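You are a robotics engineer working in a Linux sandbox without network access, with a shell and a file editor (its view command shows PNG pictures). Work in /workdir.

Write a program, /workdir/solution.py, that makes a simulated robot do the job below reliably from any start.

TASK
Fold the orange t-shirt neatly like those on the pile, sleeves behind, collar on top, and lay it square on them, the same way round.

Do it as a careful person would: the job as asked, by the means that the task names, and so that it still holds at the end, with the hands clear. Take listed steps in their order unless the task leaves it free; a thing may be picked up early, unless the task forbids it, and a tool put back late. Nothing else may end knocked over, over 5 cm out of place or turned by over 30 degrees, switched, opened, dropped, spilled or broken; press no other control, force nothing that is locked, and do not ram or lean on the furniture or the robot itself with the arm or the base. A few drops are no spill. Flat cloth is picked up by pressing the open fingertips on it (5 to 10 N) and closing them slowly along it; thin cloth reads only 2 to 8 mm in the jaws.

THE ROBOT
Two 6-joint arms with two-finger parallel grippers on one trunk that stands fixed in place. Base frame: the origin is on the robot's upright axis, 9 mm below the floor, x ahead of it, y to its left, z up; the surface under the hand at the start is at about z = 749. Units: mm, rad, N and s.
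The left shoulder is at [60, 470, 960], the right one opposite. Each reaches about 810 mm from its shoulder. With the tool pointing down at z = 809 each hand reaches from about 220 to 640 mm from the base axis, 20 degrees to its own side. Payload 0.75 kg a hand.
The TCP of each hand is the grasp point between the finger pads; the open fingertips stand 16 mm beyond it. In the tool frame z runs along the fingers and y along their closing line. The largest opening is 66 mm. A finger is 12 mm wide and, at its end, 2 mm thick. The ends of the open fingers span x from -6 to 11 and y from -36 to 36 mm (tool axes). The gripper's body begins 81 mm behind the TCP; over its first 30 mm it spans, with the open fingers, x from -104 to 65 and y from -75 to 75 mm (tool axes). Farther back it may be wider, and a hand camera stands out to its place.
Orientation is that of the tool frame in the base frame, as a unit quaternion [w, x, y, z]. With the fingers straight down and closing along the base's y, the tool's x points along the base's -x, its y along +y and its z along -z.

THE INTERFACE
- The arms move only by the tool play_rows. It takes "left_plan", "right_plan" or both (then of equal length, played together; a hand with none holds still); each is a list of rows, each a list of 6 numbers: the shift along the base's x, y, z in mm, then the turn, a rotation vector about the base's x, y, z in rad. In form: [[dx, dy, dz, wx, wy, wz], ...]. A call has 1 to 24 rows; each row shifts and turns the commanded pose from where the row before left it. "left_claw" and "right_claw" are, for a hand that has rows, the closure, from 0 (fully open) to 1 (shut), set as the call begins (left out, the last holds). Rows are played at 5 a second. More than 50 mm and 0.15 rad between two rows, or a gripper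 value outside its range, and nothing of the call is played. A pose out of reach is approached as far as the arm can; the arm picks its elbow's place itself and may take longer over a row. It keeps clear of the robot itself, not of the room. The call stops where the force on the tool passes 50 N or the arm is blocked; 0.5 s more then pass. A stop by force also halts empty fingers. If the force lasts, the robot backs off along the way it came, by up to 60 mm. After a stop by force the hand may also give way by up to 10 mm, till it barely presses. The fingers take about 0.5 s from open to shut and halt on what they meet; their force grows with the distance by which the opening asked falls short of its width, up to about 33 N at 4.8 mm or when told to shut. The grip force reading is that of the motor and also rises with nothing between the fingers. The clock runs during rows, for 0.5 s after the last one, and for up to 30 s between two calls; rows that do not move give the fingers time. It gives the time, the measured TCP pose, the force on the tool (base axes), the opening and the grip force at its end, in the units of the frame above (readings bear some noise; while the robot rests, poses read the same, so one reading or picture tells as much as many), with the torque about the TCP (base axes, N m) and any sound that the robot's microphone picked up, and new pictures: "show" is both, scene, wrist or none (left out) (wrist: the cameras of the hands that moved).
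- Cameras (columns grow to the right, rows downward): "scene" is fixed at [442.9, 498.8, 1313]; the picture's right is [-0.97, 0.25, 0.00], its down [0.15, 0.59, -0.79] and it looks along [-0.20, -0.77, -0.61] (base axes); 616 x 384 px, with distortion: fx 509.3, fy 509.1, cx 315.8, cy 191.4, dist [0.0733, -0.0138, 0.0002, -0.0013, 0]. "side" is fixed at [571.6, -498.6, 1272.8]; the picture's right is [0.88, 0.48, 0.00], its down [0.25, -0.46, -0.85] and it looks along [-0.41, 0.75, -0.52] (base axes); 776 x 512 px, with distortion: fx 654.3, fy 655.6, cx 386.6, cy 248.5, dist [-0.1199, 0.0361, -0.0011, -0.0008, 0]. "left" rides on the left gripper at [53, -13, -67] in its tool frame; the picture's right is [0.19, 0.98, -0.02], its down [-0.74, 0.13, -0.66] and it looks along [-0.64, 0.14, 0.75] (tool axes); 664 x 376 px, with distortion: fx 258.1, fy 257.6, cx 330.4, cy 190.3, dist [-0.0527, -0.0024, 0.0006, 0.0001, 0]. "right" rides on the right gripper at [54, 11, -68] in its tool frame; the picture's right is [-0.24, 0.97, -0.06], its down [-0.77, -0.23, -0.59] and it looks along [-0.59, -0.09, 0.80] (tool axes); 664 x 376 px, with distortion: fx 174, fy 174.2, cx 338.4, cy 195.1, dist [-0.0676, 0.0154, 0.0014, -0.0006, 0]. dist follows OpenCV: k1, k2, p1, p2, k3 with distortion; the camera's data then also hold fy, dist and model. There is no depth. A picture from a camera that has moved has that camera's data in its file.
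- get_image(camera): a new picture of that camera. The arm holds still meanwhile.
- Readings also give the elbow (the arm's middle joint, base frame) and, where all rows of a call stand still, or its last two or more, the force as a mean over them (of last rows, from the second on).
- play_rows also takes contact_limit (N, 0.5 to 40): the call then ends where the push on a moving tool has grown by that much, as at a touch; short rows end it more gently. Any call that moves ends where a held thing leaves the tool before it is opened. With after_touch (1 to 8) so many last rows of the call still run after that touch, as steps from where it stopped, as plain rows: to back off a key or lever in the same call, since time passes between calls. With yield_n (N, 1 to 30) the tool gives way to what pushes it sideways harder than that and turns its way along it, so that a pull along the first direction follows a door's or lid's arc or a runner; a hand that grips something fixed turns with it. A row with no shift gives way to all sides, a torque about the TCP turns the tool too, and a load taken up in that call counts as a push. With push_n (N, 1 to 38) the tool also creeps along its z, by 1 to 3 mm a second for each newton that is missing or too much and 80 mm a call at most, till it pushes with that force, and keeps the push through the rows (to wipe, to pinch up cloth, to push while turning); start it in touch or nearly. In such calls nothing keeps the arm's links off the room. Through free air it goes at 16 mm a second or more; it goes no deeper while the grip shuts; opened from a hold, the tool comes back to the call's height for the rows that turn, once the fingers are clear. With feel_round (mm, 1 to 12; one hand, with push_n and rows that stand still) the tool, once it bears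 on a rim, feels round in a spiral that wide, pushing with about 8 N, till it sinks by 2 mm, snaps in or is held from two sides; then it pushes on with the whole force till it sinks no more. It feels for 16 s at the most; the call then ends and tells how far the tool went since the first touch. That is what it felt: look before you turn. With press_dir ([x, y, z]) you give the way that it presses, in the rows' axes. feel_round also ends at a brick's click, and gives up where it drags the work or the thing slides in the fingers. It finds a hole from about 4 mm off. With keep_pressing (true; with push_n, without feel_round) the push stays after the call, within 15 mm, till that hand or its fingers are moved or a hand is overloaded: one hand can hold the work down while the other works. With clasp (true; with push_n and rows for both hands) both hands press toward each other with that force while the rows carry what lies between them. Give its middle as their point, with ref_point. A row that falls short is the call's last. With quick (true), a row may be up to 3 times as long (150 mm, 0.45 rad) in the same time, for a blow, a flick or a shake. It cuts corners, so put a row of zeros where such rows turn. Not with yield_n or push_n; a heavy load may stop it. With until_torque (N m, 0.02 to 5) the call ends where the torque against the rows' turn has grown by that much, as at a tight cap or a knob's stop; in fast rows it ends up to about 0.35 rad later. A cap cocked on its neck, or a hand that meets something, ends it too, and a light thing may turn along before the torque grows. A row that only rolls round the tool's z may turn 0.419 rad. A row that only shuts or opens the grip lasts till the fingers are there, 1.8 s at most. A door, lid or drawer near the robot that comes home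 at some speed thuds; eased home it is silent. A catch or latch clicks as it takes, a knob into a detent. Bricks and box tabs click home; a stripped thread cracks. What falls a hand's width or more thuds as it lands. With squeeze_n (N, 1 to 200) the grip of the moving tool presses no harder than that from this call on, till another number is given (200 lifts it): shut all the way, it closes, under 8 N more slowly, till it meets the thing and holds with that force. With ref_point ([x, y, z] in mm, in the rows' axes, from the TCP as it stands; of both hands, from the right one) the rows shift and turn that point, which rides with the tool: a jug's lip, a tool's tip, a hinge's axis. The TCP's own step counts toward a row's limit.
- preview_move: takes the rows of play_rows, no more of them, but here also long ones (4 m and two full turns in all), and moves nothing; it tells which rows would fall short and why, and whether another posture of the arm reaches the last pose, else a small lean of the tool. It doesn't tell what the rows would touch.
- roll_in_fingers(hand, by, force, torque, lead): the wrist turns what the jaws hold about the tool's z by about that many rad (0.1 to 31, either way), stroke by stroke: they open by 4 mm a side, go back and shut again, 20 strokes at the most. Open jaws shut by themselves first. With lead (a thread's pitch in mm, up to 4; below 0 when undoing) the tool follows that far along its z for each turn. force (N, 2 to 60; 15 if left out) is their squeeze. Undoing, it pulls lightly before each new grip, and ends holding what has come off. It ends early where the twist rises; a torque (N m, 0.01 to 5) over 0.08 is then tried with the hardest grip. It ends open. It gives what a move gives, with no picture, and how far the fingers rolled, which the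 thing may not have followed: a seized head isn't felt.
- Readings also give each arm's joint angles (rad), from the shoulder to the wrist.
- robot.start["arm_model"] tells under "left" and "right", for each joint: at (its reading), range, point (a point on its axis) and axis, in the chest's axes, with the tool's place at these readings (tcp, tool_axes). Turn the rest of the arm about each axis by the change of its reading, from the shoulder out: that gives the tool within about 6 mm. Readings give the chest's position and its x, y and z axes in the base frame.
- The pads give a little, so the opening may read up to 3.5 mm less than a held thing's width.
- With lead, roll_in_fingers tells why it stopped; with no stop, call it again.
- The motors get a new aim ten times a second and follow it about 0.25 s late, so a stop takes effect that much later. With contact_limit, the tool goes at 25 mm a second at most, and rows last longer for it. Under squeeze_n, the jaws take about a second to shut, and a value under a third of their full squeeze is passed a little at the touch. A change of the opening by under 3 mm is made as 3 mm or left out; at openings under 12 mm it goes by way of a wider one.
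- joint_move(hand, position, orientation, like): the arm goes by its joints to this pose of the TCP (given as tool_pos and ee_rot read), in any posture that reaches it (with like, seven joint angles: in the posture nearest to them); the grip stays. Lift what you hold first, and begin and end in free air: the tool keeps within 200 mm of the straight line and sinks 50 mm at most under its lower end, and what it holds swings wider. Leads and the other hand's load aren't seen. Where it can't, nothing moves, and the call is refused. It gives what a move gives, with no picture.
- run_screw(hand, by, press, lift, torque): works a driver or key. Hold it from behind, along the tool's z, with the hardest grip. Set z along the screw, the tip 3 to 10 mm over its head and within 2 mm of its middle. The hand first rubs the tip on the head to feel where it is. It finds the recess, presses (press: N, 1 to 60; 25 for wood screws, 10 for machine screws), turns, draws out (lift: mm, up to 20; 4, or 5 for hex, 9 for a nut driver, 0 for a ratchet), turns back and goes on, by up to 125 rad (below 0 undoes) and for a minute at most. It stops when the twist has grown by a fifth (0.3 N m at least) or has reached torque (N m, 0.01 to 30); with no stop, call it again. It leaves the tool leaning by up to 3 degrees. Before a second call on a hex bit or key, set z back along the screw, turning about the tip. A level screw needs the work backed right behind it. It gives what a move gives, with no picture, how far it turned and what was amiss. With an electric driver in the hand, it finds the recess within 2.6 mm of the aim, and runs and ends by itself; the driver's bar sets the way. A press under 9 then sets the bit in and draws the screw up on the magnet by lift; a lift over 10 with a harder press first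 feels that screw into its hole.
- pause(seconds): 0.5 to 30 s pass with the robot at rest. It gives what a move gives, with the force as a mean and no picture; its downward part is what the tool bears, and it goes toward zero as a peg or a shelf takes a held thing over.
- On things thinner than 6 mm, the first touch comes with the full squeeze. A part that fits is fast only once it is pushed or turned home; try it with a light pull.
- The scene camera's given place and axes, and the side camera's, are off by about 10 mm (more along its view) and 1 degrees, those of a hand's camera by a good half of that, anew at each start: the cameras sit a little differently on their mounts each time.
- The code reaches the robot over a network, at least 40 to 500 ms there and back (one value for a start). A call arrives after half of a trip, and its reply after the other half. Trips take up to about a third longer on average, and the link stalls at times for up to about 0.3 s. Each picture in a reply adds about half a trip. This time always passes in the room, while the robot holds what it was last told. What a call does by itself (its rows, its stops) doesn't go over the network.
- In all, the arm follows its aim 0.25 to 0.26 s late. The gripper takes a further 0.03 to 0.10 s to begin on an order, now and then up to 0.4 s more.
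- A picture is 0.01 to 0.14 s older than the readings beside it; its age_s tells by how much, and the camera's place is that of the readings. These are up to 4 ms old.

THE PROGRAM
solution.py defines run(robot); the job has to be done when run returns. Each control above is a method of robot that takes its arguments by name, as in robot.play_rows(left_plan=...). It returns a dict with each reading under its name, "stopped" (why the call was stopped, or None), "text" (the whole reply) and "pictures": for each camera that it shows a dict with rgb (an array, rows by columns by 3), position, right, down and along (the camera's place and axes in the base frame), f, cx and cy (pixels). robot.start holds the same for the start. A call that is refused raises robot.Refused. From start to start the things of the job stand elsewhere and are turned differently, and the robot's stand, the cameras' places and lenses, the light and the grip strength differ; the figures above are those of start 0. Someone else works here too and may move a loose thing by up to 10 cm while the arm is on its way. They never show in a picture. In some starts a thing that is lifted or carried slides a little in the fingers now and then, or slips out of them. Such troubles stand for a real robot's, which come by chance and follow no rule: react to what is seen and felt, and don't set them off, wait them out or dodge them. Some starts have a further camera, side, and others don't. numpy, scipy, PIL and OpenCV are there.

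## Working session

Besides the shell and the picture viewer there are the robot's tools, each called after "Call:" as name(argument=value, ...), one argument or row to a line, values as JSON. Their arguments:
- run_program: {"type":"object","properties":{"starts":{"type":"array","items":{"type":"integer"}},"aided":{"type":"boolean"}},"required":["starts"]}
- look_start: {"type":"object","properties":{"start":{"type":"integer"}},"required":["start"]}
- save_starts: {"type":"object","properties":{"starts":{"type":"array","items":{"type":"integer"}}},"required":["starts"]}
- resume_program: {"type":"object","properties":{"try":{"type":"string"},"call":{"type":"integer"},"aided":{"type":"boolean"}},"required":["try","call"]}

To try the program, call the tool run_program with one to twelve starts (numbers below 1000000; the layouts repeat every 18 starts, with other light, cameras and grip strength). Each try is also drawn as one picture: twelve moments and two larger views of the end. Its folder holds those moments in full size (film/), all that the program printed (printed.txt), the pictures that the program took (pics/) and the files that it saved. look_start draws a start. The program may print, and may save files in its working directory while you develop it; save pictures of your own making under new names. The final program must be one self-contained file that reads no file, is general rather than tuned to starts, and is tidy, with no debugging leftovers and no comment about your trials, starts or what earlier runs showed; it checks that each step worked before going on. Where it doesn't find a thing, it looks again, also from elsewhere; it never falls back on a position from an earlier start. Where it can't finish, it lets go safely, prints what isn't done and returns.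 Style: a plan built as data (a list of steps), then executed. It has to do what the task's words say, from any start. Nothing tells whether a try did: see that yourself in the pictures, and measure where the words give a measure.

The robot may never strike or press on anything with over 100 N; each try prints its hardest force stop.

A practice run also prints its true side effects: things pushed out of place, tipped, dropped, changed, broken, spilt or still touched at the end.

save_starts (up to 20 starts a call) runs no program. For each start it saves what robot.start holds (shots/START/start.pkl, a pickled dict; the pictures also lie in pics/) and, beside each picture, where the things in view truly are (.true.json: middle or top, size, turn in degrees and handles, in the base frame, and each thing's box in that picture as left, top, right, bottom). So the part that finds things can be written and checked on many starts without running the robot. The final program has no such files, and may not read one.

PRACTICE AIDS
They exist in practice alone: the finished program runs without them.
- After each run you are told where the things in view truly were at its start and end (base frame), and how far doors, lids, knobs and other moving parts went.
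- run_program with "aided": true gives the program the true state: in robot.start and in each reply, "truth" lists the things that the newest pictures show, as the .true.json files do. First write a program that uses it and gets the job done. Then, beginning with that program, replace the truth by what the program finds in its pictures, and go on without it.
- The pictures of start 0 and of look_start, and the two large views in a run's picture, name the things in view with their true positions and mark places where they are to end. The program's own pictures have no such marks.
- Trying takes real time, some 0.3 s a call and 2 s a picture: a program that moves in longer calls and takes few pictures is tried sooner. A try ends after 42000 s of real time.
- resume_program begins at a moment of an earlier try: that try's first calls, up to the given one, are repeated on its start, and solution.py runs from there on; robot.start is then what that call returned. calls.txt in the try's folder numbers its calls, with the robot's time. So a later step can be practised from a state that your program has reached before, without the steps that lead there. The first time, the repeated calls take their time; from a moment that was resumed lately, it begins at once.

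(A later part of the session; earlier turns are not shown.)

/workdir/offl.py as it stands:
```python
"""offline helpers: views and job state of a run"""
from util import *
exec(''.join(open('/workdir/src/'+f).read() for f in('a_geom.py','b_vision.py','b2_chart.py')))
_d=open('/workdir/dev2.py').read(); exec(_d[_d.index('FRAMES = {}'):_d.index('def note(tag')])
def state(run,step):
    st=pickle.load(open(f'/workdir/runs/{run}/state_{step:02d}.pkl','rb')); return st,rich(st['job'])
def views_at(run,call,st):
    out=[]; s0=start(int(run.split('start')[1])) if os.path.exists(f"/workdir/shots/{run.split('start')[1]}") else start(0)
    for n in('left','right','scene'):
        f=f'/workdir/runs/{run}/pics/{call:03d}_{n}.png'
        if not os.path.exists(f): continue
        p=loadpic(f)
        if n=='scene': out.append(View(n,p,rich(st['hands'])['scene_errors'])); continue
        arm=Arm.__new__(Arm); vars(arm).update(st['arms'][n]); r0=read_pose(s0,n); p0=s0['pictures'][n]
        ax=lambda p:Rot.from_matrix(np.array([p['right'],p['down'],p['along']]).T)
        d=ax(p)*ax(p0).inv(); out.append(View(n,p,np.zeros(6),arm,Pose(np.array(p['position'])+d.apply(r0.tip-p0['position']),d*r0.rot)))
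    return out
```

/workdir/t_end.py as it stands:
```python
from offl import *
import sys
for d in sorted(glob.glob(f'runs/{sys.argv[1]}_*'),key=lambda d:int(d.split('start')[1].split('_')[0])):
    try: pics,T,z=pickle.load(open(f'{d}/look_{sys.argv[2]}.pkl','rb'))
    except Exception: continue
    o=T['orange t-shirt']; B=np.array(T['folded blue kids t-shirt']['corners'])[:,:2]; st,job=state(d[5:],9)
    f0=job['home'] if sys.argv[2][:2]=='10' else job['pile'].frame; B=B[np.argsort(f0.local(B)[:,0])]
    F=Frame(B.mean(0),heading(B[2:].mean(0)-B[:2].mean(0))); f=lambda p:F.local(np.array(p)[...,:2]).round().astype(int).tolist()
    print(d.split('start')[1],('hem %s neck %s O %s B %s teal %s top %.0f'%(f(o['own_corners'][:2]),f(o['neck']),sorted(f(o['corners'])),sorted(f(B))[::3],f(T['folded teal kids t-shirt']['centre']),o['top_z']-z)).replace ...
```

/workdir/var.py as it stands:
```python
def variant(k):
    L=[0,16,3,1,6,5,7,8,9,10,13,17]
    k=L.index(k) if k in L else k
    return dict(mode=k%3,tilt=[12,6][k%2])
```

```bash
cd /workdir && ls && wc -l src/*.py dev2.py var.py && cat src/d_job.py
```

```text
cal.py
cal2.py
cal_fit.pkl
crop.py
dev.py
dev2.py
drag.py
e10.py
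e12.py
e14.py
e15.py
e16.py
e17.py
e18.py
e19.py
e2.py
e3.py
e4.py
e5.py
e5lib.py
e7.py
e8.py
e9.py
ed.py
errs.py
exp.py
fe.py
l2
lg
lib0.py
looks.py
mk
mk.py
mk2.py
mkprev.py
mock.py
mock2.py
mont.py
offl.py
old
ov.py
pics
rs
runs
seg.py
seq.py
shots
sm
solution.py
src
src_ctx5
start0
state2.py
stk.py
strips.py
t_cal.py
t_chart.py
t_clear.py
t_col.py
t_edge.py
t_end.py
t_gap.py
t_hem.py
t_hull.py
t_pk.py
t_stack.py
t_wr.py
tabmap.py
util.py
v
var.py
var_base.py
x1.py
  207 src/a_geom.py
  108 src/b2_chart.py
  211 src/b_vision.py
  112 src/c_motion.py
  460 src/d_job.py
   93 dev2.py
    4 var.py
 1195 total
# ---------------------------------------------------------------- the job

# Heights over the table (mm) between which each thing's edge is looked for.
FLAT, STRIP, PILE, ON_PILE = (2,), (3, 9), (14, 30), (50, 62)
PILE_TOP = 41.0

# Where the hands look from to measure the flat shirt: x, y aside, height, heading inward, lean.
MEASURING_POSES = [(300, 150, 380, 20, 5), (260, 130, 260, 0, 10), (450, 140, 200, -90, -25),
                   (330, 140, 150, 0, 0), (330, 220, 120, 90, 10), (520, 220, 150, 130, 0),
                   (420, 250, 330, 90, 15)]
WORK_MIDDLE = np.array([460.0, 50.0])

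# Leans (deg), tried in turn, that set one fingertip on the table while the other stands on the cloth.
PINCH_TILTS = (2.5, 5.5, -0.5)


class Job:
    """What is known of the shirt and the pile, with the moves that fold and the checks that follow them."""

    def __init__(self, robot):
        self.hands = Hands(robot)
        self.table = 740.0          # a first guess; measured with the shirt
        self.shirt = None           # frame in the hem's middle, headed toward the collar
        self.scale = np.ones(2)
        self.cloth = None           # the shirt's patch, as last seen
        self.pile = None            # the pile's box, headed toward the collars
        self.pile_patch = None
        self.home = None            # the frame in which the pile belongs
        self.stacked = False        # whether the shirt has been laid on the pile
        self.width = None           # what the shirt is folded to
        self.doubted = np.zeros(2)  # where cloth last seemed to have left; found there again, it has not
        self.misses = dict.fromkeys(HANDS, 0)       # pinches in a row that came up empty

    # ------------------------------------------------ looking

    def spot(self, place, colour, heights, within=200, cameras=CAMERAS):
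        """The patch nearest to a place in the newest pictures, or None."""
        patches = find_patches(self.hands.views(cameras), colour, self.table + np.array(heights))
        patches = sorted(patches, key=lambda patch: np.linalg.norm(patch.middle - place))
        return patches[0] if patches and np.linalg.norm(patches[0].middle - place) < within else None

    def survey(self, place, colour, heights):
        """Looks at a place with both hands, from elsewhere too if the thing doesn't show."""
        for x, aside, height in ((340, 210, 300), (270, 270, 360), (430, 260, 300)):
            poses = {}
            for hand in HANDS:
                tip = np.array([x, place[1] + SIDE[hand] * aside, self.table + height])
                way = place - tip[:2]
                tilt = np.arctan2(np.linalg.norm(way) + 55, height + 90) - 38 * DEG
                poses[hand] = Pose(tip, lean(way, tilt) * yawed(heading(way)))
            self.hands.swing(poses, opening=JAW, show="both")
            patch = self.spot(place, colour, heights)
            if patch:
                return patch
        raise Failed("the cameras don't show the cloth")

    def look_down(self, frame):
        """Looks at a folded shirt's place from above, between the right hand's fingers."""
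        yaw = wrap(2 * frame.angle) / 2
        pose = Pose(above(frame.origin - 55 * unit(yaw), self.table + 310), yawed(yaw))
        self.hands.swing({**self.left_aside(), "right": pose}, opening=JAW, show="both")

    def left_aside(self):
        return {"left": Pose(np.array([300, 280, self.table + 300]), yawed(-1.2))}

    def measure_shirt(self):
        """Measures the flat shirt from many sides, and by it the errors of the arms and cameras."""
        hands, sightings = self.hands, []
        for errors in [hands.scene_errors] + [arm.errors for arm in hands.arms.values()]:
            errors[:] = 0
        for spot in MEASURING_POSES:
            x, aside, height, inward, tilt = spot
            yaws = {hand: -SIDE[hand] * inward * DEG for hand in HANDS}
            hands.swing({hand: Pose(np.array([x, 30 + SIDE[hand] * aside, self.table + height]),
                                    lean(unit(yaw), tilt * DEG) * yawed(yaw)) for hand, yaw in yaws.items()},
                        opening=JAW, hold=1, show="both" if spot is MEASURING_POSES[-1] else "wrist")
            for view in hands.views():
                rays = view.edge_rays(view.blobs_near(orange_mask(view.rgb), self.table, WORK_MIDDLE, 380), 6)
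                if len(rays) > 20:
                    sightings.append((view, rays))
        if len(sightings) < 6:
            raise Failed("the cameras don't show the orange shirt")
        points = np.vstack([view.on_plane(rays, self.table)[0] for view, rays in sightings])
        guesses = [Frame(np.median(points, axis=0), turn * DEG).moved(-LENGTH / 2) for turn in range(0, 360, 45)]
        rough = place_shirt(points, 1, guesses)[0]
        shirt, z, scale, misses = calibrate(hands.arms.values(), sightings, rough, self.table)
        note("cal", shirt.origin, shirt.angle / DEG, z, scale * 100, np.array(misses))
        if max(misses) > 4:
            raise Failed("the pictures of the shirt don't agree")
        self.shirt, self.table, self.scale = shirt, z - FLAT[0], scale
        self.cloth = (self.spot(shirt.at(LENGTH / 2, 0), orange_mask, FLAT)
                      or self.survey(shirt.at(LENGTH / 2, 0), orange_mask, FLAT))

    def find_pile(self):
        """Finds the pile where it belongs, its size and the end at which its collars lie."""
        places = [self.home] if self.home else []
        for place in places + [Frame((420, -380), -0.5), Frame((330, -520), -1.0), Frame((580, -300), 0)]:
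            for within in (300, 80):
                self.look_down(place)
                patch = self.spot(place.origin, pile_mask, PILE, within)
                if not patch:
                    break
                box = fit_box(patch, 0)
                if box.width > box.length:
                    box = fit_box(patch, box.frame.angle + np.pi / 2)
                place = box.frame
            if patch and 0.4 < box.length / LENGTH < 0.6 and 0.33 < box.width / LENGTH < 0.5:
                break
        else:
            raise Failed("the cameras don't show the pile")
        front, rear = collar_marks(self.hands.views(["right"])[0], box, self.table + PILE_TOP)
        note("pile", box, front * 1000, rear * 1000)
        if rear > 1.3 * front:
            box = box._replace(frame=box.frame.moved(0, turn=np.pi))
        self.pile, self.pile_patch, self.home = box, patch, box.frame
        self.width = self.width or np.clip(box.width, 172, 184)

    def see_shirt(self, folds):
        """Finds the shirt again after so many side folds; gives its width below the sleeves."""
        self.cloth = self.survey(self.shirt.at(LENGTH / 2, 0), orange_mask, STRIP if folds == 2 else FLAT)
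        if folds == 2:
            box = fit_box(self.cloth, self.shirt.angle)
            note("strip", box, [self.between_edges(box.frame, u)[1] * 2 // 1 for u in (-180, -90, 0, 90, 160)])
            if box.width < self.width + 45:
                self.shirt = box.frame.moved(-box.length / 2)
                return box.width
        folds = min(folds, 1)
        guesses = [self.shirt, Frame(self.cloth.middle, self.shirt.angle).moved(-LENGTH / 2, 45 * folds)]
        self.shirt, fold, miss = place_shirt(self.cloth.edge, self.scale, guesses, *[self.width / 2] * folds)
        note("shirt", self.shirt.origin, self.shirt.angle / DEG, fold, miss)
        return 2 * max(self.between_edges(self.shirt, u)[1] for u in (50, 200))

    # ------------------------------------------------ handling cloth

    def hover(self, poses, opening, patch):
        """Brings the hands over their places, and makes sure that the cloth still lies there."""
        self.hands.swing(poses, opening=opening, show="both")
        if np.linalg.norm(patch.middle - self.doubted) > 10 and has_moved(patch, self.hands.views()):
            self.doubted = patch.middle
            raise Failed("the cloth was moved")
        self.hands.true_up(poses)

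    def empty_hands(self):
        return [hand for hand in HANDS if self.hands.opening(hand) < 0.7]

    def pinch(self, rise=0.0):
        self.hands.shift(HANDS, rise * UP, opening=0, hold=2, pace=5, show=SHOW)
        for hand in self.empty_hands():
            self.misses[hand] += 1
        if self.empty_hands():
            raise Failed("the fingers closed on nothing")
        self.misses = dict.fromkeys(HANDS, 0)

    def haul(self, *stages, pace=40, show="none"):
        """Takes held cloth along paths; if a hand loses it on the way, the other lays it back."""
        done = [dict(self.hands.aim)]
        for stage in stages:
            if self.empty_hands():
                self.hands.follow(done[::-1], pace=pace)
                raise Failed("the cloth slipped out of the fingers")
            self.hands.follow(stage, pace=pace, show=show)
            done += stage

    def let_go(self):
        """Opens the hands a little and lifts those that are near the table."""
        for hand in HANDS:
            with suppress(Stopped):
                self.hands.shift([hand], opening=max(24, self.hands.opening(hand)), hold=1)
        for hand, aim in list(self.hands.aim.items()):
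            with suppress(Stopped):
                self.hands.shift([hand], max(0, self.table + 130 - aim.tip[2]) * UP, pace=30)

    def at_sides(self, frame, u, height, v, skew, tilt, roll):
        """Both hands at u and v to either side, leaning inward by tilt and ahead by skew, rolled (deg)."""
        poses = {}
        for hand, side in SIDE.items():
            inward = frame.angle - side * (90 - skew) * DEG
            poses[hand] = Pose(above(frame.at(u, side * v), self.table + height),
                               lean(unit(inward), tilt * DEG) * yawed(inward + side * roll * DEG))
        return poses

    def level(self, poses, askew=0.0):
        """The poses leaned into reach so that both fingertips of a hand stay about equally high."""
        return {hand: self.hands.arms[hand].within_reach(pose, askew) for hand, pose in poses.items()}

    def between_edges(self, frame, u):
        """The frame midway between the cloth's side edges at u, and how far they lie from it."""
        edges = side_edges(self.cloth, frame, u)
        return frame.moved(u, (edges[1] - edges[-1]) / 2), (edges[1] + edges[-1]) / 2

    # ------------------------------------------------ the side folds

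    def slide_shirt(self, folds, goal, presses, yaws, bulge=(0, 0)):
        """Presses on the shirt with both hands and slides it, kept taut, into the frame goal."""
        start, end = self.shirt.moved(LENGTH / 2), goal.moved(LENGTH / 2)
        for frame in (goal, self.shirt):
            presses = {hand: frame.local(self.hands.arms[hand].nearest_on_table(frame.at(*press)))
                       for hand, press in presses.items()}
        apart = normed(presses["left"] - presses["right"])

        def poses(share, heights):
            frame = start.toward(end, share)
            frame = Frame(frame.origin + np.sin(np.pi * share) * np.array(bulge), frame.angle).moved(-LENGTH / 2)
            turn, spread = wrap(frame.angle - end.angle), 8 * share ** 0.4 * apart
            return self.level({hand: Pose(above(frame.at(*presses[hand] + side * spread), heights[hand]),
                                          yawed(yaws[hand] * DEG + turn)) for hand, side in SIDE.items()}, 0.15)

        self.hover(poses(0, dict.fromkeys(HANDS, self.table + 60)), 40, self.cloth)
        self.hands.press(HANDS, 62 - 3 * folds, 6)
        heights = {hand: self.hands.aim[hand].tip[2] for hand in HANDS}
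        stages = 6 + int(abs(wrap(end.angle - start.angle)) / 0.16)
        self.shirt = goal
        self.hands.follow([poses(share, heights) for share in np.linspace(0, 1, stages + 1)[1:]])
        self.hands.shift(HANDS, 70 * UP)

    def shirt_slid(self, folds, goal, **_):
        self.see_shirt(folds)
        return self.shirt.moved(LENGTH / 2).near(goal.moved(LENGTH / 2), 40, 12)

    def fold_side(self, side):
        """Pinches the hem's corner and the cuff on one side and lays them over onto the back."""
        opening, bite = 36, 23
        shirt, out = self.shirt, side * unit(self.shirt.angle + np.pi / 2)
        edges = {"left": self.scale * (315, 238), "right": self.scale * (45, 166)}
        yaws = {"left": shirt.angle - np.pi, "right": shirt.angle}
        seen = {hand: np.clip(side_edges(self.cloth, shirt, u)[side], v - 22, v + 3) for hand, (u, v) in edges.items()}
        drawn = shirt.moved(0, side * opening / 2)      # the closing fingers draw the shirt outward

        def poses(turn, height, tilt=0.0, inward=0.0):
            result = {}
            for hand, (u, v) in edges.items():
                radius = v - bite - self.width / 2 + 6
                place = drawn.at(u, side * (seen[hand] - bite - radius * (1 - np.cos(turn)) - inward))
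                result[hand] = Pose(above(place, self.table + height + 0.8 * radius * np.sin(turn)),
                                    lean(out, tilt * DEG) * yawed(yaws[hand]))
            return result

        self.hover(self.level({hand: poses(0, 40, -PINCH_TILTS[self.misses[hand] % 3])[hand] for hand in HANDS}),
                   opening, self.cloth)
        self.hands.press(HANDS, 46, 9)
        self.pinch(1)
        arc = [poses(np.pi * t, 5 + 10 * t, 20 * max(0, 2 * t - 1)) for t in np.linspace(0, 1, 13)[1:]]
        self.shirt = drawn
        self.haul(arc[:4], arc[4:])
        self.hands.shift(HANDS, opening=20, hold=1)
        self.hands.follow([poses(np.pi, 25, 15, 22), poses(np.pi, 80, 10, 35)], pace=20)

    def side_folded(self, side):
        if side > 0:
            return self.see_shirt(1) < CUT["hem"][1] + self.width / 2 + 35
        return self.see_shirt(2) < self.width + 35

    # ------------------------------------------------ the pile

    def pile_goal(self):
        """Where the pile lies in line with the folded strip, collar to collar."""
        return self.shirt.moved(LENGTH + 20 + self.pile.length / 2, turn=np.pi)

    def see_pile(self):
        """Finds the pile again, by the orange shirt once that lies on it."""
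        colour, heights, cameras = (packet_mask, ON_PILE, ["right"]) if self.stacked else (pile_mask, PILE, CAMERAS)
        self.look_down(self.pile.frame)
        self.pile_patch = (self.spot(self.pile.frame.origin, colour, heights, cameras=cameras)
                           or self.survey(self.pile.frame.origin, colour, heights))
        self.pile = fit_box(self.pile_patch, self.pile.frame.angle)

    def fetch_pile(self):
        """Presses the right hand's open fingers into the pile and slides it up to the shirt."""
        if self.pile.frame is self.home:
            self.find_pile()
        start, end = self.pile.frame.moved(5), self.pile_goal().moved(5)
        if start.near(end, 15, 6):
            return
        end.origin += 18 * normed(end.origin - start.origin)        # the soft pile trails the fingers
        turn = wrap(end.angle - start.angle)
        middle_yaw = 0.4 + wrap(2 * (start.angle + turn / 2 - 0.4)) / 2
        swerve = 0.45 * max(0, end.local(start.origin)[0]) * end.axes[0]        # round the shirt's collar

        def pose(share, height):
            tip = above(start.toward(end, share).origin - np.sin(np.pi * share) * swerve, self.table + height)
            return self.level({"right": Pose(tip, yawed(middle_yaw + 1.05 * (share - 0.5) * turn))})

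        self.hover({**self.left_aside(), **pose(0, 105)}, JAW, self.pile_patch)
        self.hands.go(pose(0, 19), pace=20)
        self.pile = self.pile._replace(frame=self.pile_goal())
        self.hands.follow([pose(share, 19) for share in np.linspace(0, 1, 9)[1:]], pace=30)
        self.hands.go(pose(1, 120))

    def pile_fetched(self):
        if self.pile.frame is self.home:
            return False
        self.see_pile()
        note("fetched", self.pile, self.pile_goal().local(self.pile.frame.origin), wrap(self.pile.frame.angle - self.pile_goal().angle) / DEG)
        return self.pile.frame.near(self.pile_goal(), 28, 10)

    def fold_onto_pile(self):
        """Draws the strip by its shoulders onto the pile, as far as its hem, and lays the upper half back over."""
        strip, grip, opening = fit_box(self.cloth, self.shirt.angle + np.pi), 34, 44
        lane, half = self.between_edges(strip.frame, grip - strip.length / 2)
        v, edge = half - 8, self.pile.frame.moved(self.pile.length / 2)
        back, end = grip + 24 - LENGTH * self.scale[0], -4 - grip

        def over_pile(*keys):
            return [self.at_sides(edge, u, PILE_TOP + height, v, *turns) for u, height, *turns in keys]

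        self.hover(self.level(self.at_sides(lane, 0, 40, half + 12 - opening / 2, 2, 12, -70)), opening, self.cloth)
        self.hands.press(HANDS, 38, 7)
        self.pinch(-4)
        # A long drag over the pile's edge would roll up the top shirt; hung free, the strip would unfold.
        self.haul([self.at_sides(lane, 0, 8, v, 2, 12, -70), self.at_sides(lane, 0, 45, v, 4, 15, -60),
                   self.at_sides(lane, -5, 100, v, 5, 20, -50)] + over_pile((10, 150, 5, 28, -25)), pace=30)
        self.hands.true_up(HANDS, UP)
        self.haul(over_pile((-50, 205, 2, 34, 0), (-75, 245, 2, 34, 20)), pace=25, show="both")
        note("lifted")
        low = STAND_TOP + 28 - self.table - PILE_TOP
        if VAR["mode"] > 0:
            self.haul(over_pile((-115, 285, 0, 34, 15), (-142, 300, 0, 34, 15)), pace=20, show="both")
            note("steep")
        self.hands.drop_trim(HANDS)
        if VAR["mode"] == 0:
            self.haul(over_pile((-160, 210, 0, 34, 5), (-225, 145, 0, 34, -10), (-255, low, -2, 34, -15), (back, low, -4, 34, -10), (back + 45, 145, -4, 34, 20)), pace=35)
        if VAR["mode"] == 1:
            self.haul(over_pile((-220, 235, 0, 34, 5), (-278, 160, -2, 34, -5), (-305, low, -4, 34, -10), (back, low, -4, 34, -10), (back + 45, 145, -4, 34, 20)), pace=35)
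        if VAR["mode"] == 2:
            self.haul(over_pile((-220, 235, 0, 34, 10), (-275, 160, -2, 34, 10), (back + 50, 160, -4, 34, 15)), pace=35)
        self.hands.true_up(HANDS, UP)
        lay = over_pile(*curve([(back + 50, 150, -4, 34, 20), (end - 200, 182, 0, 34, 25), (end - 140, 163, 2, 34, 25),
                                (end - 90, 126, 4, 34, 32), (end - 35, 72, 6, 36, 55), (end + 8, 24, 8, 38, 85)]))
        self.haul(lay[:2], pace=30, show="both")
        note("drawn")
        self.hands.drop_trim(HANDS)
        self.haul(lay[2:], pace=30, show=SHOW2)
        self.stacked = True
        self.hands.shift(HANDS, opening=20, hold=1)
        self.hands.follow([self.at_sides(edge, end + 8, PILE_TOP + 32, v + 34, 8, 38, 85),
                           self.at_sides(edge, end, PILE_TOP + 95, v + 55, 8, 30, 85)], pace=25)

    def hem_beyond(self, edge):
        """How far the hem of the held strip still lies beyond the pile's edge."""
        patch = self.spot(self.pile.frame.origin, orange_mask, (PILE_TOP + 14,), 400)
        along, across = edge.local(GRID[patch.cells] if patch else [edge.at(-100, 0)]).T
        hems = [along[np.abs(across - v) < 5].max(initial=-100) for v in range(-45, 46, 15)]
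        note("hem", np.median(hems))
        return np.median(hems)

    def folded_on_pile(self):
        pile = self.pile
        self.see_pile()
        if not self.stacked:
            self.see_shirt(2)
            return False
        note("stacked", self.pile, pile.frame.local(self.pile.frame.origin), wrap(self.pile.frame.angle - pile.frame.angle) / DEG, misfit(self.pile, pile))
        if misfit(self.pile, pile) > 25:
            raise Failed(f"its size or edges are {misfit(self.pile, pile):.0f} mm off the pile's")
        return True

    def return_pile(self):
        """Pushes the pile by its side toward its place, first off the robot's stand if the hand needs the room."""
        start, gap, dent = self.pile.frame, 20, 12
        if start.near(self.home, 20, 12):
            return
        way = self.home.origin - start.origin
        detours = [Frame(start.origin + 0.4 * np.linalg.norm(way) * unit(heading(way) - turn * DEG), start.angle)
                   for turn in range(0, 91, 5)]
        for goal in [self.home] + detours:
            stand = pushing_stand(self.pile, goal)
            if start.outer(stand).at(-gap, 0)[0] > NEAREST - 6:
                break

        def pose(share, ahead, height):
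            frame = start.on_arc(goal, share).outer(stand)
            return self.level({"right": Pose(above(frame.at(ahead, 0), self.table + height),
                                             lean(frame.axes[0], VAR["tilt"] * DEG) * yawed(frame.angle))}, 0.15)

        note("moved push", stand.origin, stand.angle / DEG, goal.origin, goal.angle / DEG)
        self.hover({**self.left_aside(), **pose(0, -gap, 110)}, JAW, self.pile_patch)
        self.hands.follow([pose(0, -gap, 3), pose(0, dent, 3)], pace=20, show=SHOW2)
        self.pile = self.pile._replace(frame=goal)
        self.hands.follow([pose(share, dent, 3) for share in np.linspace(0, 1, 9)[1:]], pace=20, show=SHOW2)
        self.hands.follow([pose(1, -gap, 8), pose(1, -gap - 10, 120)])

    def pile_returned(self):
        self.see_pile()
        note("returned", self.pile, self.home.local(self.pile.frame.origin), wrap(self.pile.frame.angle - self.home.angle) / DEG)
        return self.pile.frame.near(self.home, 22, 14)


# ---------------------------------------------------------------- the plan

# A step that fails is tried again, beginning so many steps back.
Step = namedtuple("Step", "name act check details back tries", defaults=(None, {}, 0, 4))


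def make_plan():
    return [
        Step("measure the shirt", Job.measure_shirt),
        Step("measure the pile", Job.find_pile),
        Step("turn the shirt crosswise", Job.slide_shirt, Job.shirt_slid,
             dict(folds=0, goal=Frame((518, -122), 91 * DEG), bulge=(10, 30),
                  presses={"left": (385, 65), "right": (65, -50)}, yaws={"left": 50, "right": 75})),
        Step("fold in the near side", Job.fold_side, Job.side_folded, dict(side=1), back=1),
        Step("draw the shirt nearer", Job.slide_shirt, Job.shirt_slid,
             dict(folds=1, goal=Frame((332, -130), 90 * DEG),
                  presses={"left": (360, 45), "right": (60, 45)}, yaws={"left": -40, "right": 55})),
        Step("fold in the far side", Job.fold_side, Job.side_folded, dict(side=-1), back=1),
        Step("turn the collar toward the robot", Job.slide_shirt, Job.shirt_slid,
             dict(folds=2, goal=Frame((675, -25), 162 * DEG),
                  presses={"left": (370, 0), "right": (105, 20)}, yaws={"left": 15, "right": 55})),
        Step("make room for the pile", Job.slide_shirt, Job.shirt_slid,
             dict(folds=2, goal=Frame((795, 266), -138.5 * DEG),
                  presses={"left": (115, -15), "right": (370, 25)}, yaws={"left": -5, "right": 60})),
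        Step("slide the pile within reach of both hands", Job.fetch_pile, Job.pile_fetched),
        Step("fold the shirt in half on the pile", Job.fold_onto_pile, Job.folded_on_pile, back=2),
        Step("slide the pile back to its place", Job.return_pile, Job.pile_returned, tries=7),
    ]


def attempt(job, step):
    """Does a step and checks it; gives what went wrong, or None."""
    trouble = None
    note("STEP", step.name)
    try:
        step.act(job, **step.details)
    except Failed as failure:
        trouble = str(failure)
        note("TROUBLE", failure)
        job.let_go()
    if not step.check:
        return trouble
    return None if step.check(job, **step.details) else trouble or "it doesn't look right afterwards"


def execute(job, plan):
    """Works through a plan; gives the steps that are left undone."""
    number, failures = 0, Counter()
    while number < len(plan):
        step = plan[number]
        try:
            trouble = attempt(job, step)
            failures[number] += bool(trouble)
            if failures[number] == step.tries:
                raise Failed(trouble)
        except (Failed, job.hands.robot.Refused) as failure:
            print(f"Could not {step.name}: {failure}.")
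            job.let_go()
            break
        if trouble: note("TROUBLE check")
        number += -step.back if trouble else 1
    return plan[number:]


def run(robot):
    job = Job(robot)
    undone = execute(job, make_plan())
    if len(undone) > 1 and job.pile and job.pile.frame is not job.home:
        undone[-1:] = execute(job, undone[-1:])         # the pile goes back in any case
    if undone:
        print("Not done: " + "; ".join(step.name for step in undone) + ".")
    else:
        print("The orange shirt lies folded on the pile.")
```

```bash
cd /workdir && cat src/c_motion.py && cat dev2.py var.py mk.py
```

```text
# ---------------------------------------------------------------- motion

class Stopped(Failed):
    """The robot ended a move early."""


class Hands:
    """Moves the hands through true poses and keeps the newest readings."""

    def __init__(self, robot):
        self.robot, self.reply = robot, robot.start
        self.arms = {hand: Arm(robot.start, hand) for hand in HANDS}
        self.sent = {hand: read_pose(robot.start, hand) for hand in HANDS}
        self.aim = {hand: self.pose(hand) for hand in HANDS}
        self.trim = {}              # by hand, what makes up for the soft joints
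        self.drop_trim(HANDS)
        self.scene_errors = np.zeros(6)

    def pose(self, hand):
        return self.arms[hand].true_pose(read_pose(self.reply, hand))

    def opening(self, hand):
        return self.reply[hand + "_grip_width"]

    def push(self, hand):
        return self.reply[hand + "_contact_force"][2]

    def views(self, cameras=CAMERAS):
        """The pictures of these cameras that came with the newest readings."""
        pictures = self.reply["pictures"]
        return [View(name, pictures[name], np.zeros(6), self.arms[name], read_pose(self.reply, name))
                if name in HANDS else View(name, pictures[name], self.scene_errors)
                for name in cameras if name in pictures]

    def rows_to(self, poses, pace):
        """Rows that take each hand on to its pose, equally many for all."""
        steps = {}
        for hand, pose in poses.items():
            arm, trim, old = self.arms[hand], self.trim[hand], self.sent[hand]
            self.aim[hand] = arm.within_reach(pose)
            read = arm.as_read(self.aim[hand])
            new = self.sent[hand] = Pose(read.tip + trim.tip, trim.rot * read.rot)
            shift = new.tip - old.tip - TIP * (new.rot.apply(UP) - old.rot.apply(UP))
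            steps[hand] = np.r_[shift, (new.rot * old.rot.inv()).as_rotvec()]
        count = 1 + int(max(max(np.linalg.norm(step[:3]) / pace, np.linalg.norm(step[3:]) / 0.14)
                            for step in steps.values()))
        return [{hand: (step / count).tolist() for hand, step in steps.items()}] * count

    def follow(self, path, opening=None, pace=45, hold=0, show="none"):
        """Plays a path, a list of poses by hand, setting the opening (mm) as it begins."""
        hands = list(path[0])
        rows = [(k, row) for k, poses in enumerate(path) for row in self.rows_to(poses, pace)]
        rows += [(len(path), {hand: [0.0] * 6 for hand in hands})] * hold
        claws = {} if opening is None else {hand + "_claw": 1 - opening / JAW for hand in hands}
        for first in range(0, len(rows), 24):
            plans = {hand + "_plan": [row[hand] for _, row in rows[first:first + 24]] for hand in hands}
            last = first + 24 >= len(rows)
            self.reply = self.robot.play_rows(show=show if last else "none", **plans, **claws)
            short = re.search(r"row (\d+): [^()]*short by ([\d.]+) mm and ([\d.]+) rad", self.reply["text"])
            if self.reply["stopped"] or short:
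                for hand in hands:
                    self.sent[hand], self.aim[hand] = read_pose(self.reply, hand), self.pose(hand)
                self.drop_trim(hands)
                if self.reply["stopped"] or float(short[2]) > 25 or float(short[3]) > 0.25:
                    raise Stopped(self.reply["stopped"] or "an arm can't reach its pose")
                note("TROUBLE short", short[0])
                rest = path[rows[first + int(short[1]) - 1][0] + 1:]
                if rest or not last:
                    self.follow(rest or [{hand: self.aim[hand] for hand in hands}], opening, pace, hold, show)
                return

    def go(self, poses, **how):
        self.follow([poses], **how)

    def shift(self, hands, by=(0, 0, 0), **how):
        self.go({hand: Pose(self.aim[hand].tip + by, self.aim[hand].rot) for hand in hands}, **how)

    def swing(self, poses, **how):
        """Goes through free air, turning each wrist the way round that its range allows."""
        path = [{}, {}, {}]
        for hand, pose in poses.items():
            first, last = (self.arms[hand].spell(end) for end in (self.aim[hand], pose))
            for stage, x in zip(path, np.linspace(first, last, 4)[1:]):
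                stage[hand] = Pose(x[:3], Rot.from_rotvec(x[3:6]) * yawed(x[6]))
        self.drop_trim(poses)
        self.follow(path, **how)

    def drop_trim(self, hands):
        self.trim.update(dict.fromkeys(hands, Pose(np.zeros(3), Rot.identity())))

    def true_up(self, hands, axes=(1, 1, 0)):
        """From the next move on, makes up for how far the hands now rest from their aims."""
        for hand in hands:
            aim, pose, trim = self.aim[hand], self.pose(hand), self.trim[hand]
            shift = trim.tip + 0.7 * (aim.tip - pose.tip) * axes
            turn = trim.rot.as_rotvec() + 0.8 * (aim.rot * pose.rot.inv()).as_rotvec()
            self.trim[hand] = Pose(np.clip(shift, -20, 20), Rot.from_rotvec(np.clip(turn, -0.08, 0.08)))

    def press(self, hands, depth, force):
        """Sinks the hands by about depth, then on until each pushes with about this force."""
        sink = {hand: depth for hand in hands}
        for _ in range(7):
            self.go({hand: Pose(self.aim[hand].tip - sink[hand] * UP, self.aim[hand].rot)
                     for hand in sink}, pace=16)
            missing = {hand: force - self.push(hand) for hand in hands}
            sink = {hand: np.clip(0.8 * lack, -6, 6) for hand, lack in missing.items() if not -6 < lack < 2}
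            if not sink:
                return
        raise Failed("the fingers found no surface to press on")




# ---- development harness (never part of the final program)
import pickle, base64, time, zlib, sys
np.set_printoptions(suppress=True, precision=1, linewidth=220)
LOG = open('log.txt', 'w')
def fmt(a):
    if isinstance(a, Box): return 'Box(%.0f,%.0f %.1f° %.0fx%.0f)' % (*a.frame.origin, a.frame.angle / DEG, a.length, a.width)
    return '%.1f' % a if isinstance(a, (float, np.floating)) else str(a)
def log(*a): LOG.write(' '.join(map(fmt, a)) + '\n'); LOG.flush()
TRUTH = {}; CALLS = [0]; T0 = time.time(); JOB = []; VAR = {}; SHOW = 'none'; SHOW2 = 'scene'; STEP = [-1, '']
class Spy:
    def __init__(s, robot):
        s.r = robot; s.start = robot.start; s.note(s.start); s.Refused = robot.Refused
    def note(s, r):
        for o in r.get('truth', []): TRUTH[o['name']] = o
    def __getattr__(s, name):
        def call(**k):
            r = getattr(s.r, name)(**k); CALLS[0] += 1; s.note(r); return r
        return call
_follow = Hands.follow
def follow(s, path, *args, **how):
    f = sys._getframe(1); names = []
    while f and len(names) < 3: names.append(f.f_code.co_name); f = f.f_back
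    try: _follow(s, path, *args, **how)
    finally:
        r = s.reply
        for h in path[0]:
            p = s.pose(h); a = s.aim[h]
            log(CALLS[0], '<'.join(n for n in names if n != 'go')[:24], h[0], 't', r['clock'], 'aim', a.tip.round(0), 'err', p.tip - a.tip, 'rot', (p.rot * a.rot.inv()).as_rotvec() / DEG,
                'z', (100 * a.rot.apply(UP)).round(), 'q', (np.array(r[h + '_joint angles'][4:]) / DEG).round(), 'Fz', r[h + '_contact_force'][2], 'w', r[h + '_grip_width'], r['stopped'] or '',
                [l[:160] for l in r['text'].split('\n') if 'short' in l] or '', round(time.time() - T0))
Hands.follow = follow
def plain(x):
    if isinstance(x, Frame): return ('F', x.origin, x.angle, id(x))
    if isinstance(x, Rot): return ('R', x.as_quat())
    if callable(x): return ('C', x.__name__)
    if hasattr(x, '_fields'): return ('N', type(x).__name__, [plain(y) for y in x])
    if isinstance(x, dict): return ('D', {k: plain(y) for k, y in x.items()})
    return ('V', x)
FRAMES = {}
def rich(x):
    k = x[0]
    if k == 'F': return FRAMES.setdefault(x[3], Frame(x[1], x[2]))
    if k == 'R': return Rot.from_quat(x[1])
    if k == 'C': return globals()[x[1]]
    if k == 'N': return globals()[x[1]](*map(rich, x[2]))
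    if k == 'D': return {k: rich(y) for k, y in x[1].items()}
    return x[1]
def note(tag, *a):
    job = JOB[0]; H = job.hands
    log('#', tag, *a, '@%d t%.0f' % (CALLS[0], H.reply['clock']))
    if tag == 'STEP':
        if a[0] != STEP[1]:
            STEP[:] = [s.name for s in _plan()].index(a[0]), a[0]
            pickle.dump(dict(step=a[0], call=CALLS[0], truth=dict(TRUTH), layout=VAR['layout'], job=plain({k: v for k, v in vars(job).items() if k != 'hands'}), hands=plain({k: getattr(H, k) for k in ('sent', 'aim', 'trim', 'scene_errors')}),
                         arms={h: vars(H.arms[h]) for h in HANDS}), open('state_%02d.pkl' % STEP[0], 'wb'))
    elif not tag.startswith(('TROUBLE', 'moved')):
        out = {}
        for v in H.views():
            place, axes = v.camera(); out[v.name] = dict(v.picture, position=place, right=axes[0], down=axes[1], along=axes[2])
        pickle.dump((out, dict(TRUTH), job.table), open('look_%d%s.pkl' % (STEP[0], tag), 'wb'))
        for n, o in TRUTH.items():
            if 'orange' in n or ('kids' in n and tag in ('pile', 'fetched', 'stacked', 'returned')): log('   TRUE', n[:12], str({k: o[k] for k in o if k not in ('name', 'box')}).replace('.0', '').replace(', ', ',').replace("'", ''))
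def wrist_angles(arm, pose):
    w, tool = arm.wrist(pose), pose.rot.apply(UP); out, sl = normed(w * [1, 1, 0]), arm.upper_arm_slope(w)
    fore = normed(w - arm.upper * (np.cos(sl) * out + np.sin(sl) * UP)); n = normed(np.cross(fore, tool)); p = np.cross(UP, out); y = pose.rot.apply([0, 1, 0])
    return np.array([np.arctan2(np.cross(p, n) @ fore, p @ n), np.arccos(fore @ tool), np.arctan2(np.cross(n, y) @ tool, n @ y)]) / DEG
_rows_to = Hands.rows_to
def rows_to(s, poses, pace):
    rows = _rows_to(s, poses, pace)
    for h in poses:
        q = wrist_angles(s.arms[h], s.aim[h]); extra = (s.aim[h].rot * poses[h].rot.inv()).magnitude() / DEG
        if abs(q[0]) > 140 or q[1] < 10 or abs(q[2]) > 168 or not s.arms[h].reaches(s.aim[h]) or (extra > 4 and s.aim[h].tip[2] < 800): log('   RISK', h, s.aim[h].tip.round(), q.round(), s.arms[h].reaches(s.aim[h]), extra)
    return rows
Hands.rows_to = rows_to
_init, _run, _plan = Job.__init__, run, make_plan
RESUME = None; LAST = 99
LAYOUTS = np.array([(426,54),(454,50),(434,71),(443,148),(419,124),(462,50),(437,25),(428,58),(502,137),(458,109),(453,52),(486,125),(491,-32),(496,137),(468,156),(513,161),(455,-81),(466,27)])
def init(s, robot):
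    JOB.append(s)
    if not RESUME: return _init(s, robot)
    Arm.__init__ = lambda a, start, hand: vars(a).update(RESUME['arms'][hand])
    _init(s, robot); vars(s).update(rich(RESUME['job'])); vars(s.hands).update(rich(RESUME['hands']))
Job.__init__ = init
def make_plan():
    plan = _plan()
    return plan[[s.name for s in plan].index(RESUME['step']) if RESUME else 0:LAST + 1]
def run(robot):
    if RESUME: TRUTH.update(RESUME['truth']); CALLS[0] = RESUME['call']
    spy = Spy(robot); o = TRUTH.get('orange t-shirt')
    VAR['layout'] = RESUME['layout'] if RESUME else int(np.linalg.norm(LAYOUTS - o['centre'][:2], axis=1).argmin()) if o else 0
    VAR.update(variant(VAR['layout'])); log('# VAR', VAR)
    _run(spy)
def variant(k):
    L=[0,16,3,1,6,5,7,8,9,10,13,17]
    k=L.index(k) if k in L else k
    return dict(mode=k%3,tilt=[12,6][k%2])
"""mk.py [RUN STEP [LAST]]: builds the development solution.py, to resume at a step of a run"""
import sys,pickle,zlib,base64
s=''.join(open(f).read() for f in('src/a_geom.py','src/b_vision.py','src/b2_chart.py','src/c_motion.py','src/d_job.py','dev2.py','var.py'))
a=sys.argv[1:]
if len(a)>1:
    raw=open(f'runs/{a[0]}/state_{int(a[1]):02d}.pkl','rb').read(); st=pickle.loads(raw); print(st['step'],'call',st['call'])
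    s+='RESUME=pickle.loads(zlib.decompress(base64.b64decode(%r)))\n'%base64.b64encode(zlib.compress(raw))
if len(a) in(1,3): s+='LAST=%s\n'%a[-1]
open('solution.py','w').write(s)
```

```bash
cd /workdir && python t_end.py 042 9stacked; python t_end.py 042 10returned; cat runs/042_start6/printed.txt | tail -40 | cut -c1-220
```

```text
0 hem [[85,8 87,-15]] neck [107,5] O [[-98,-89 -94,90 103,83 104,-77]] B [[-98,-70 99,93]] teal [14,7] top 76
3 hem [[77,38 67,0]] neck [101,5] O [[-109,-68 -109,102 97,93 99,-77]] B [[-99,-70 99,93]] teal [8,4] top 80
6 hem [[84,20 82,9]] neck [109,6] O [[-101,-81 -98,95 97,94 100,-79]] B [[-99,69 100,-93]] teal [6,7] top 81
19 hem [[84,15 86,-2]] neck [109,13] O [[-99,-70 -99,93 95,-77 102,91]] B [[-99,70 100,-93]] teal [8,5] top 79
23 hem [[66,36 69,1]] neck [101,6] O [[-115,-68 -111,102 93,-74 94,90]] B [[-100,70 100,-92]] teal [7,5] top 81
25 hem [[82,13 82,-19]] neck [107,10] O [[-104,-77 -103,93 97,98 104,-80]] B [[-99,70 99,93]] teal [10,6] top 77
26 hem [[81,28 79,6]] neck [100,5] O [[-109,-74 -101,104 85,-83 99,91]] B [[-99,-69 100,93]] teal [9,5] top 70
27 hem [[68,52 62,8]] neck [100,7] O [[-115,-68 -113,99 70,116 88,-88]] B [[-101,-69 98,93]] teal [9,5] top 77
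28 hem [[85,24 87,-6]] neck [107,7] O [[-104,-72 -96,109 98,-77 106,91]] B [[-98,-69 98,-93]] teal [10,4] top 74
31 hem [[91,23 85,-13]] neck [108,6] O [[-101,-84 -95,97 93,99 101,-87]] B [[-99,69 99,93]] teal [9,6] top 81
34 hem [[87,39 82,-4]] neck [106,5] O [[-101,-80 -93,114 92,-84 92,105]] B [[-99,69 100,-93]] teal [8,3] top 75
35 hem [[69,49 62,7]] neck [102,6] O [[-114,-64 -110,104 71,114 96,-77]] B [[-100,69 101,-93]] teal [6,5] top 74
0 hem [[84,6 87,-16]] neck [107,3] O [[-98,-90 -94,88 102,80 103,-78]] B [[-98,-69 98,91]] teal [14,6] top 76
3 hem [[76,27 65,-2]] neck [100,-5] O [[-111,-68 -107,100 94,-84 97,80]] B [[-101,-69 100,-92]] teal [8,4] top 78
19 hem [[77,24 80,10]] neck [100,27] O [[-113,91 -101,-71 86,104 92,-64]] B [[-110,69 106,78]] teal [2,12] top 79
23 hem [[55,46 61,11]] neck [91,18] O [[-126,100 -117,-69 84,89 89,-60]] B [[-112,69 111,78]] teal [0,12] top 82
25 hem [[74,23 76,-7]] neck [99,24] O [[-117,91 -104,-78 82,108 103,-66]] B [[-110,69 109,78]] teal [5,13] top 78
26 hem [[81,20 78,1]] neck [99,-1] O [[-108,-79 -102,98 83,-90 96,84]] B [[-101,-69 99,92]] teal [10,3] top 68
27 hem [[69,45 63,2]] neck [100,0] O [[-117,-69 -109,96 84,-95 99,76]] B [[-103,-69 100,-92]] teal [10,4] top 79
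28 hem [[83,16 87,-7]] neck [107,4] O [[-104,-74 -94,105 96,-78 102,80]] B [[-99,69 101,-91]] teal [10,5] top 74
31 hem [[91,17 84,-15]] neck [108,1] O [[-102,-85 -93,94 98,86 99,-91]] B [[-100,70 100,91]] teal [9,6] top 80
34 hem [[77,40 75,5]] neck [98,15] O [[-109,102 -102,-81 85,97 91,-72]] B [[-109,69 109,80]] teal [2,9] top 78
35 hem [[57,55 54,14]] neck [94,15] O [[-124,101 -117,-67 87,88 92,-68]] B [[-112,69 109,78]] teal [1,11] top 74
Refused: -0.0015151515151514694 is not a number from 0 to 1

During handling of the above exception, another exception occurred:

Traceback (most recent call last):
  File "solution.py", line 1191, in run
    _run(spy)
    ~~~~^^^^^
  File "solution.py", line 1092, in run
    undone = execute(job, make_plan())
  File "solution.py", line 1083, in execute
    job.let_go()
    ~~~~~~~~~~^^
  File "solution.py", line 806, in let_go
    self.hands.shift([hand], opening=max(24, self.hands.opening(hand)), hold=1)
    ~~~~~~~~~~~~~~~~^^^^^^^^^^^^^^^^^^^^^^^^^^^^^^^^^^^^^^^^^^^^^^^^^^^^^^^^^^^
  File "solution.py", line 602, in shift
    self.go({hand: Pose(self.aim[hand].tip + by, self.aim[hand].rot) for hand in hands}, **how)
    ~~~~~~~^^^^^^^^^^^^^^^^^^^^^^^^^^^^^^^^^^^^^^^^^^^^^^^^^^^^^^^^^^^^^^^^^^^^^^^^^^^^^^^^^^^^
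  File "solution.py", line 599, in go
    self.follow([poses], **how)
    ~~~~~~~~~~~^^^^^^^^^^^^^^^^
  File "solution.py", line 1122, in follow
    try: _follow(s, path, *args, **how)
         ~~~~~~~^^^^^^^^^^^^^^^^^^^^^^^
  File "solution.py", line 584, in follow
    self.reply = self.robot.play_rows(show=show if last else "none", **plans, **claws)
                 ~~~~~~~~~~~~~~~~~~~~^^^^^^^^^^^^^^^^^^^^^^^^^^^^^^^^^^^^^^^^^^^^^^^^^
  File "solution.py", line 1116, in call
    r = getattr(s.r, name)(**k); CALLS[0] += 1; s.note(r); return r
Refused: -0.0015151515151514694 is not a number from 0 to 1
```

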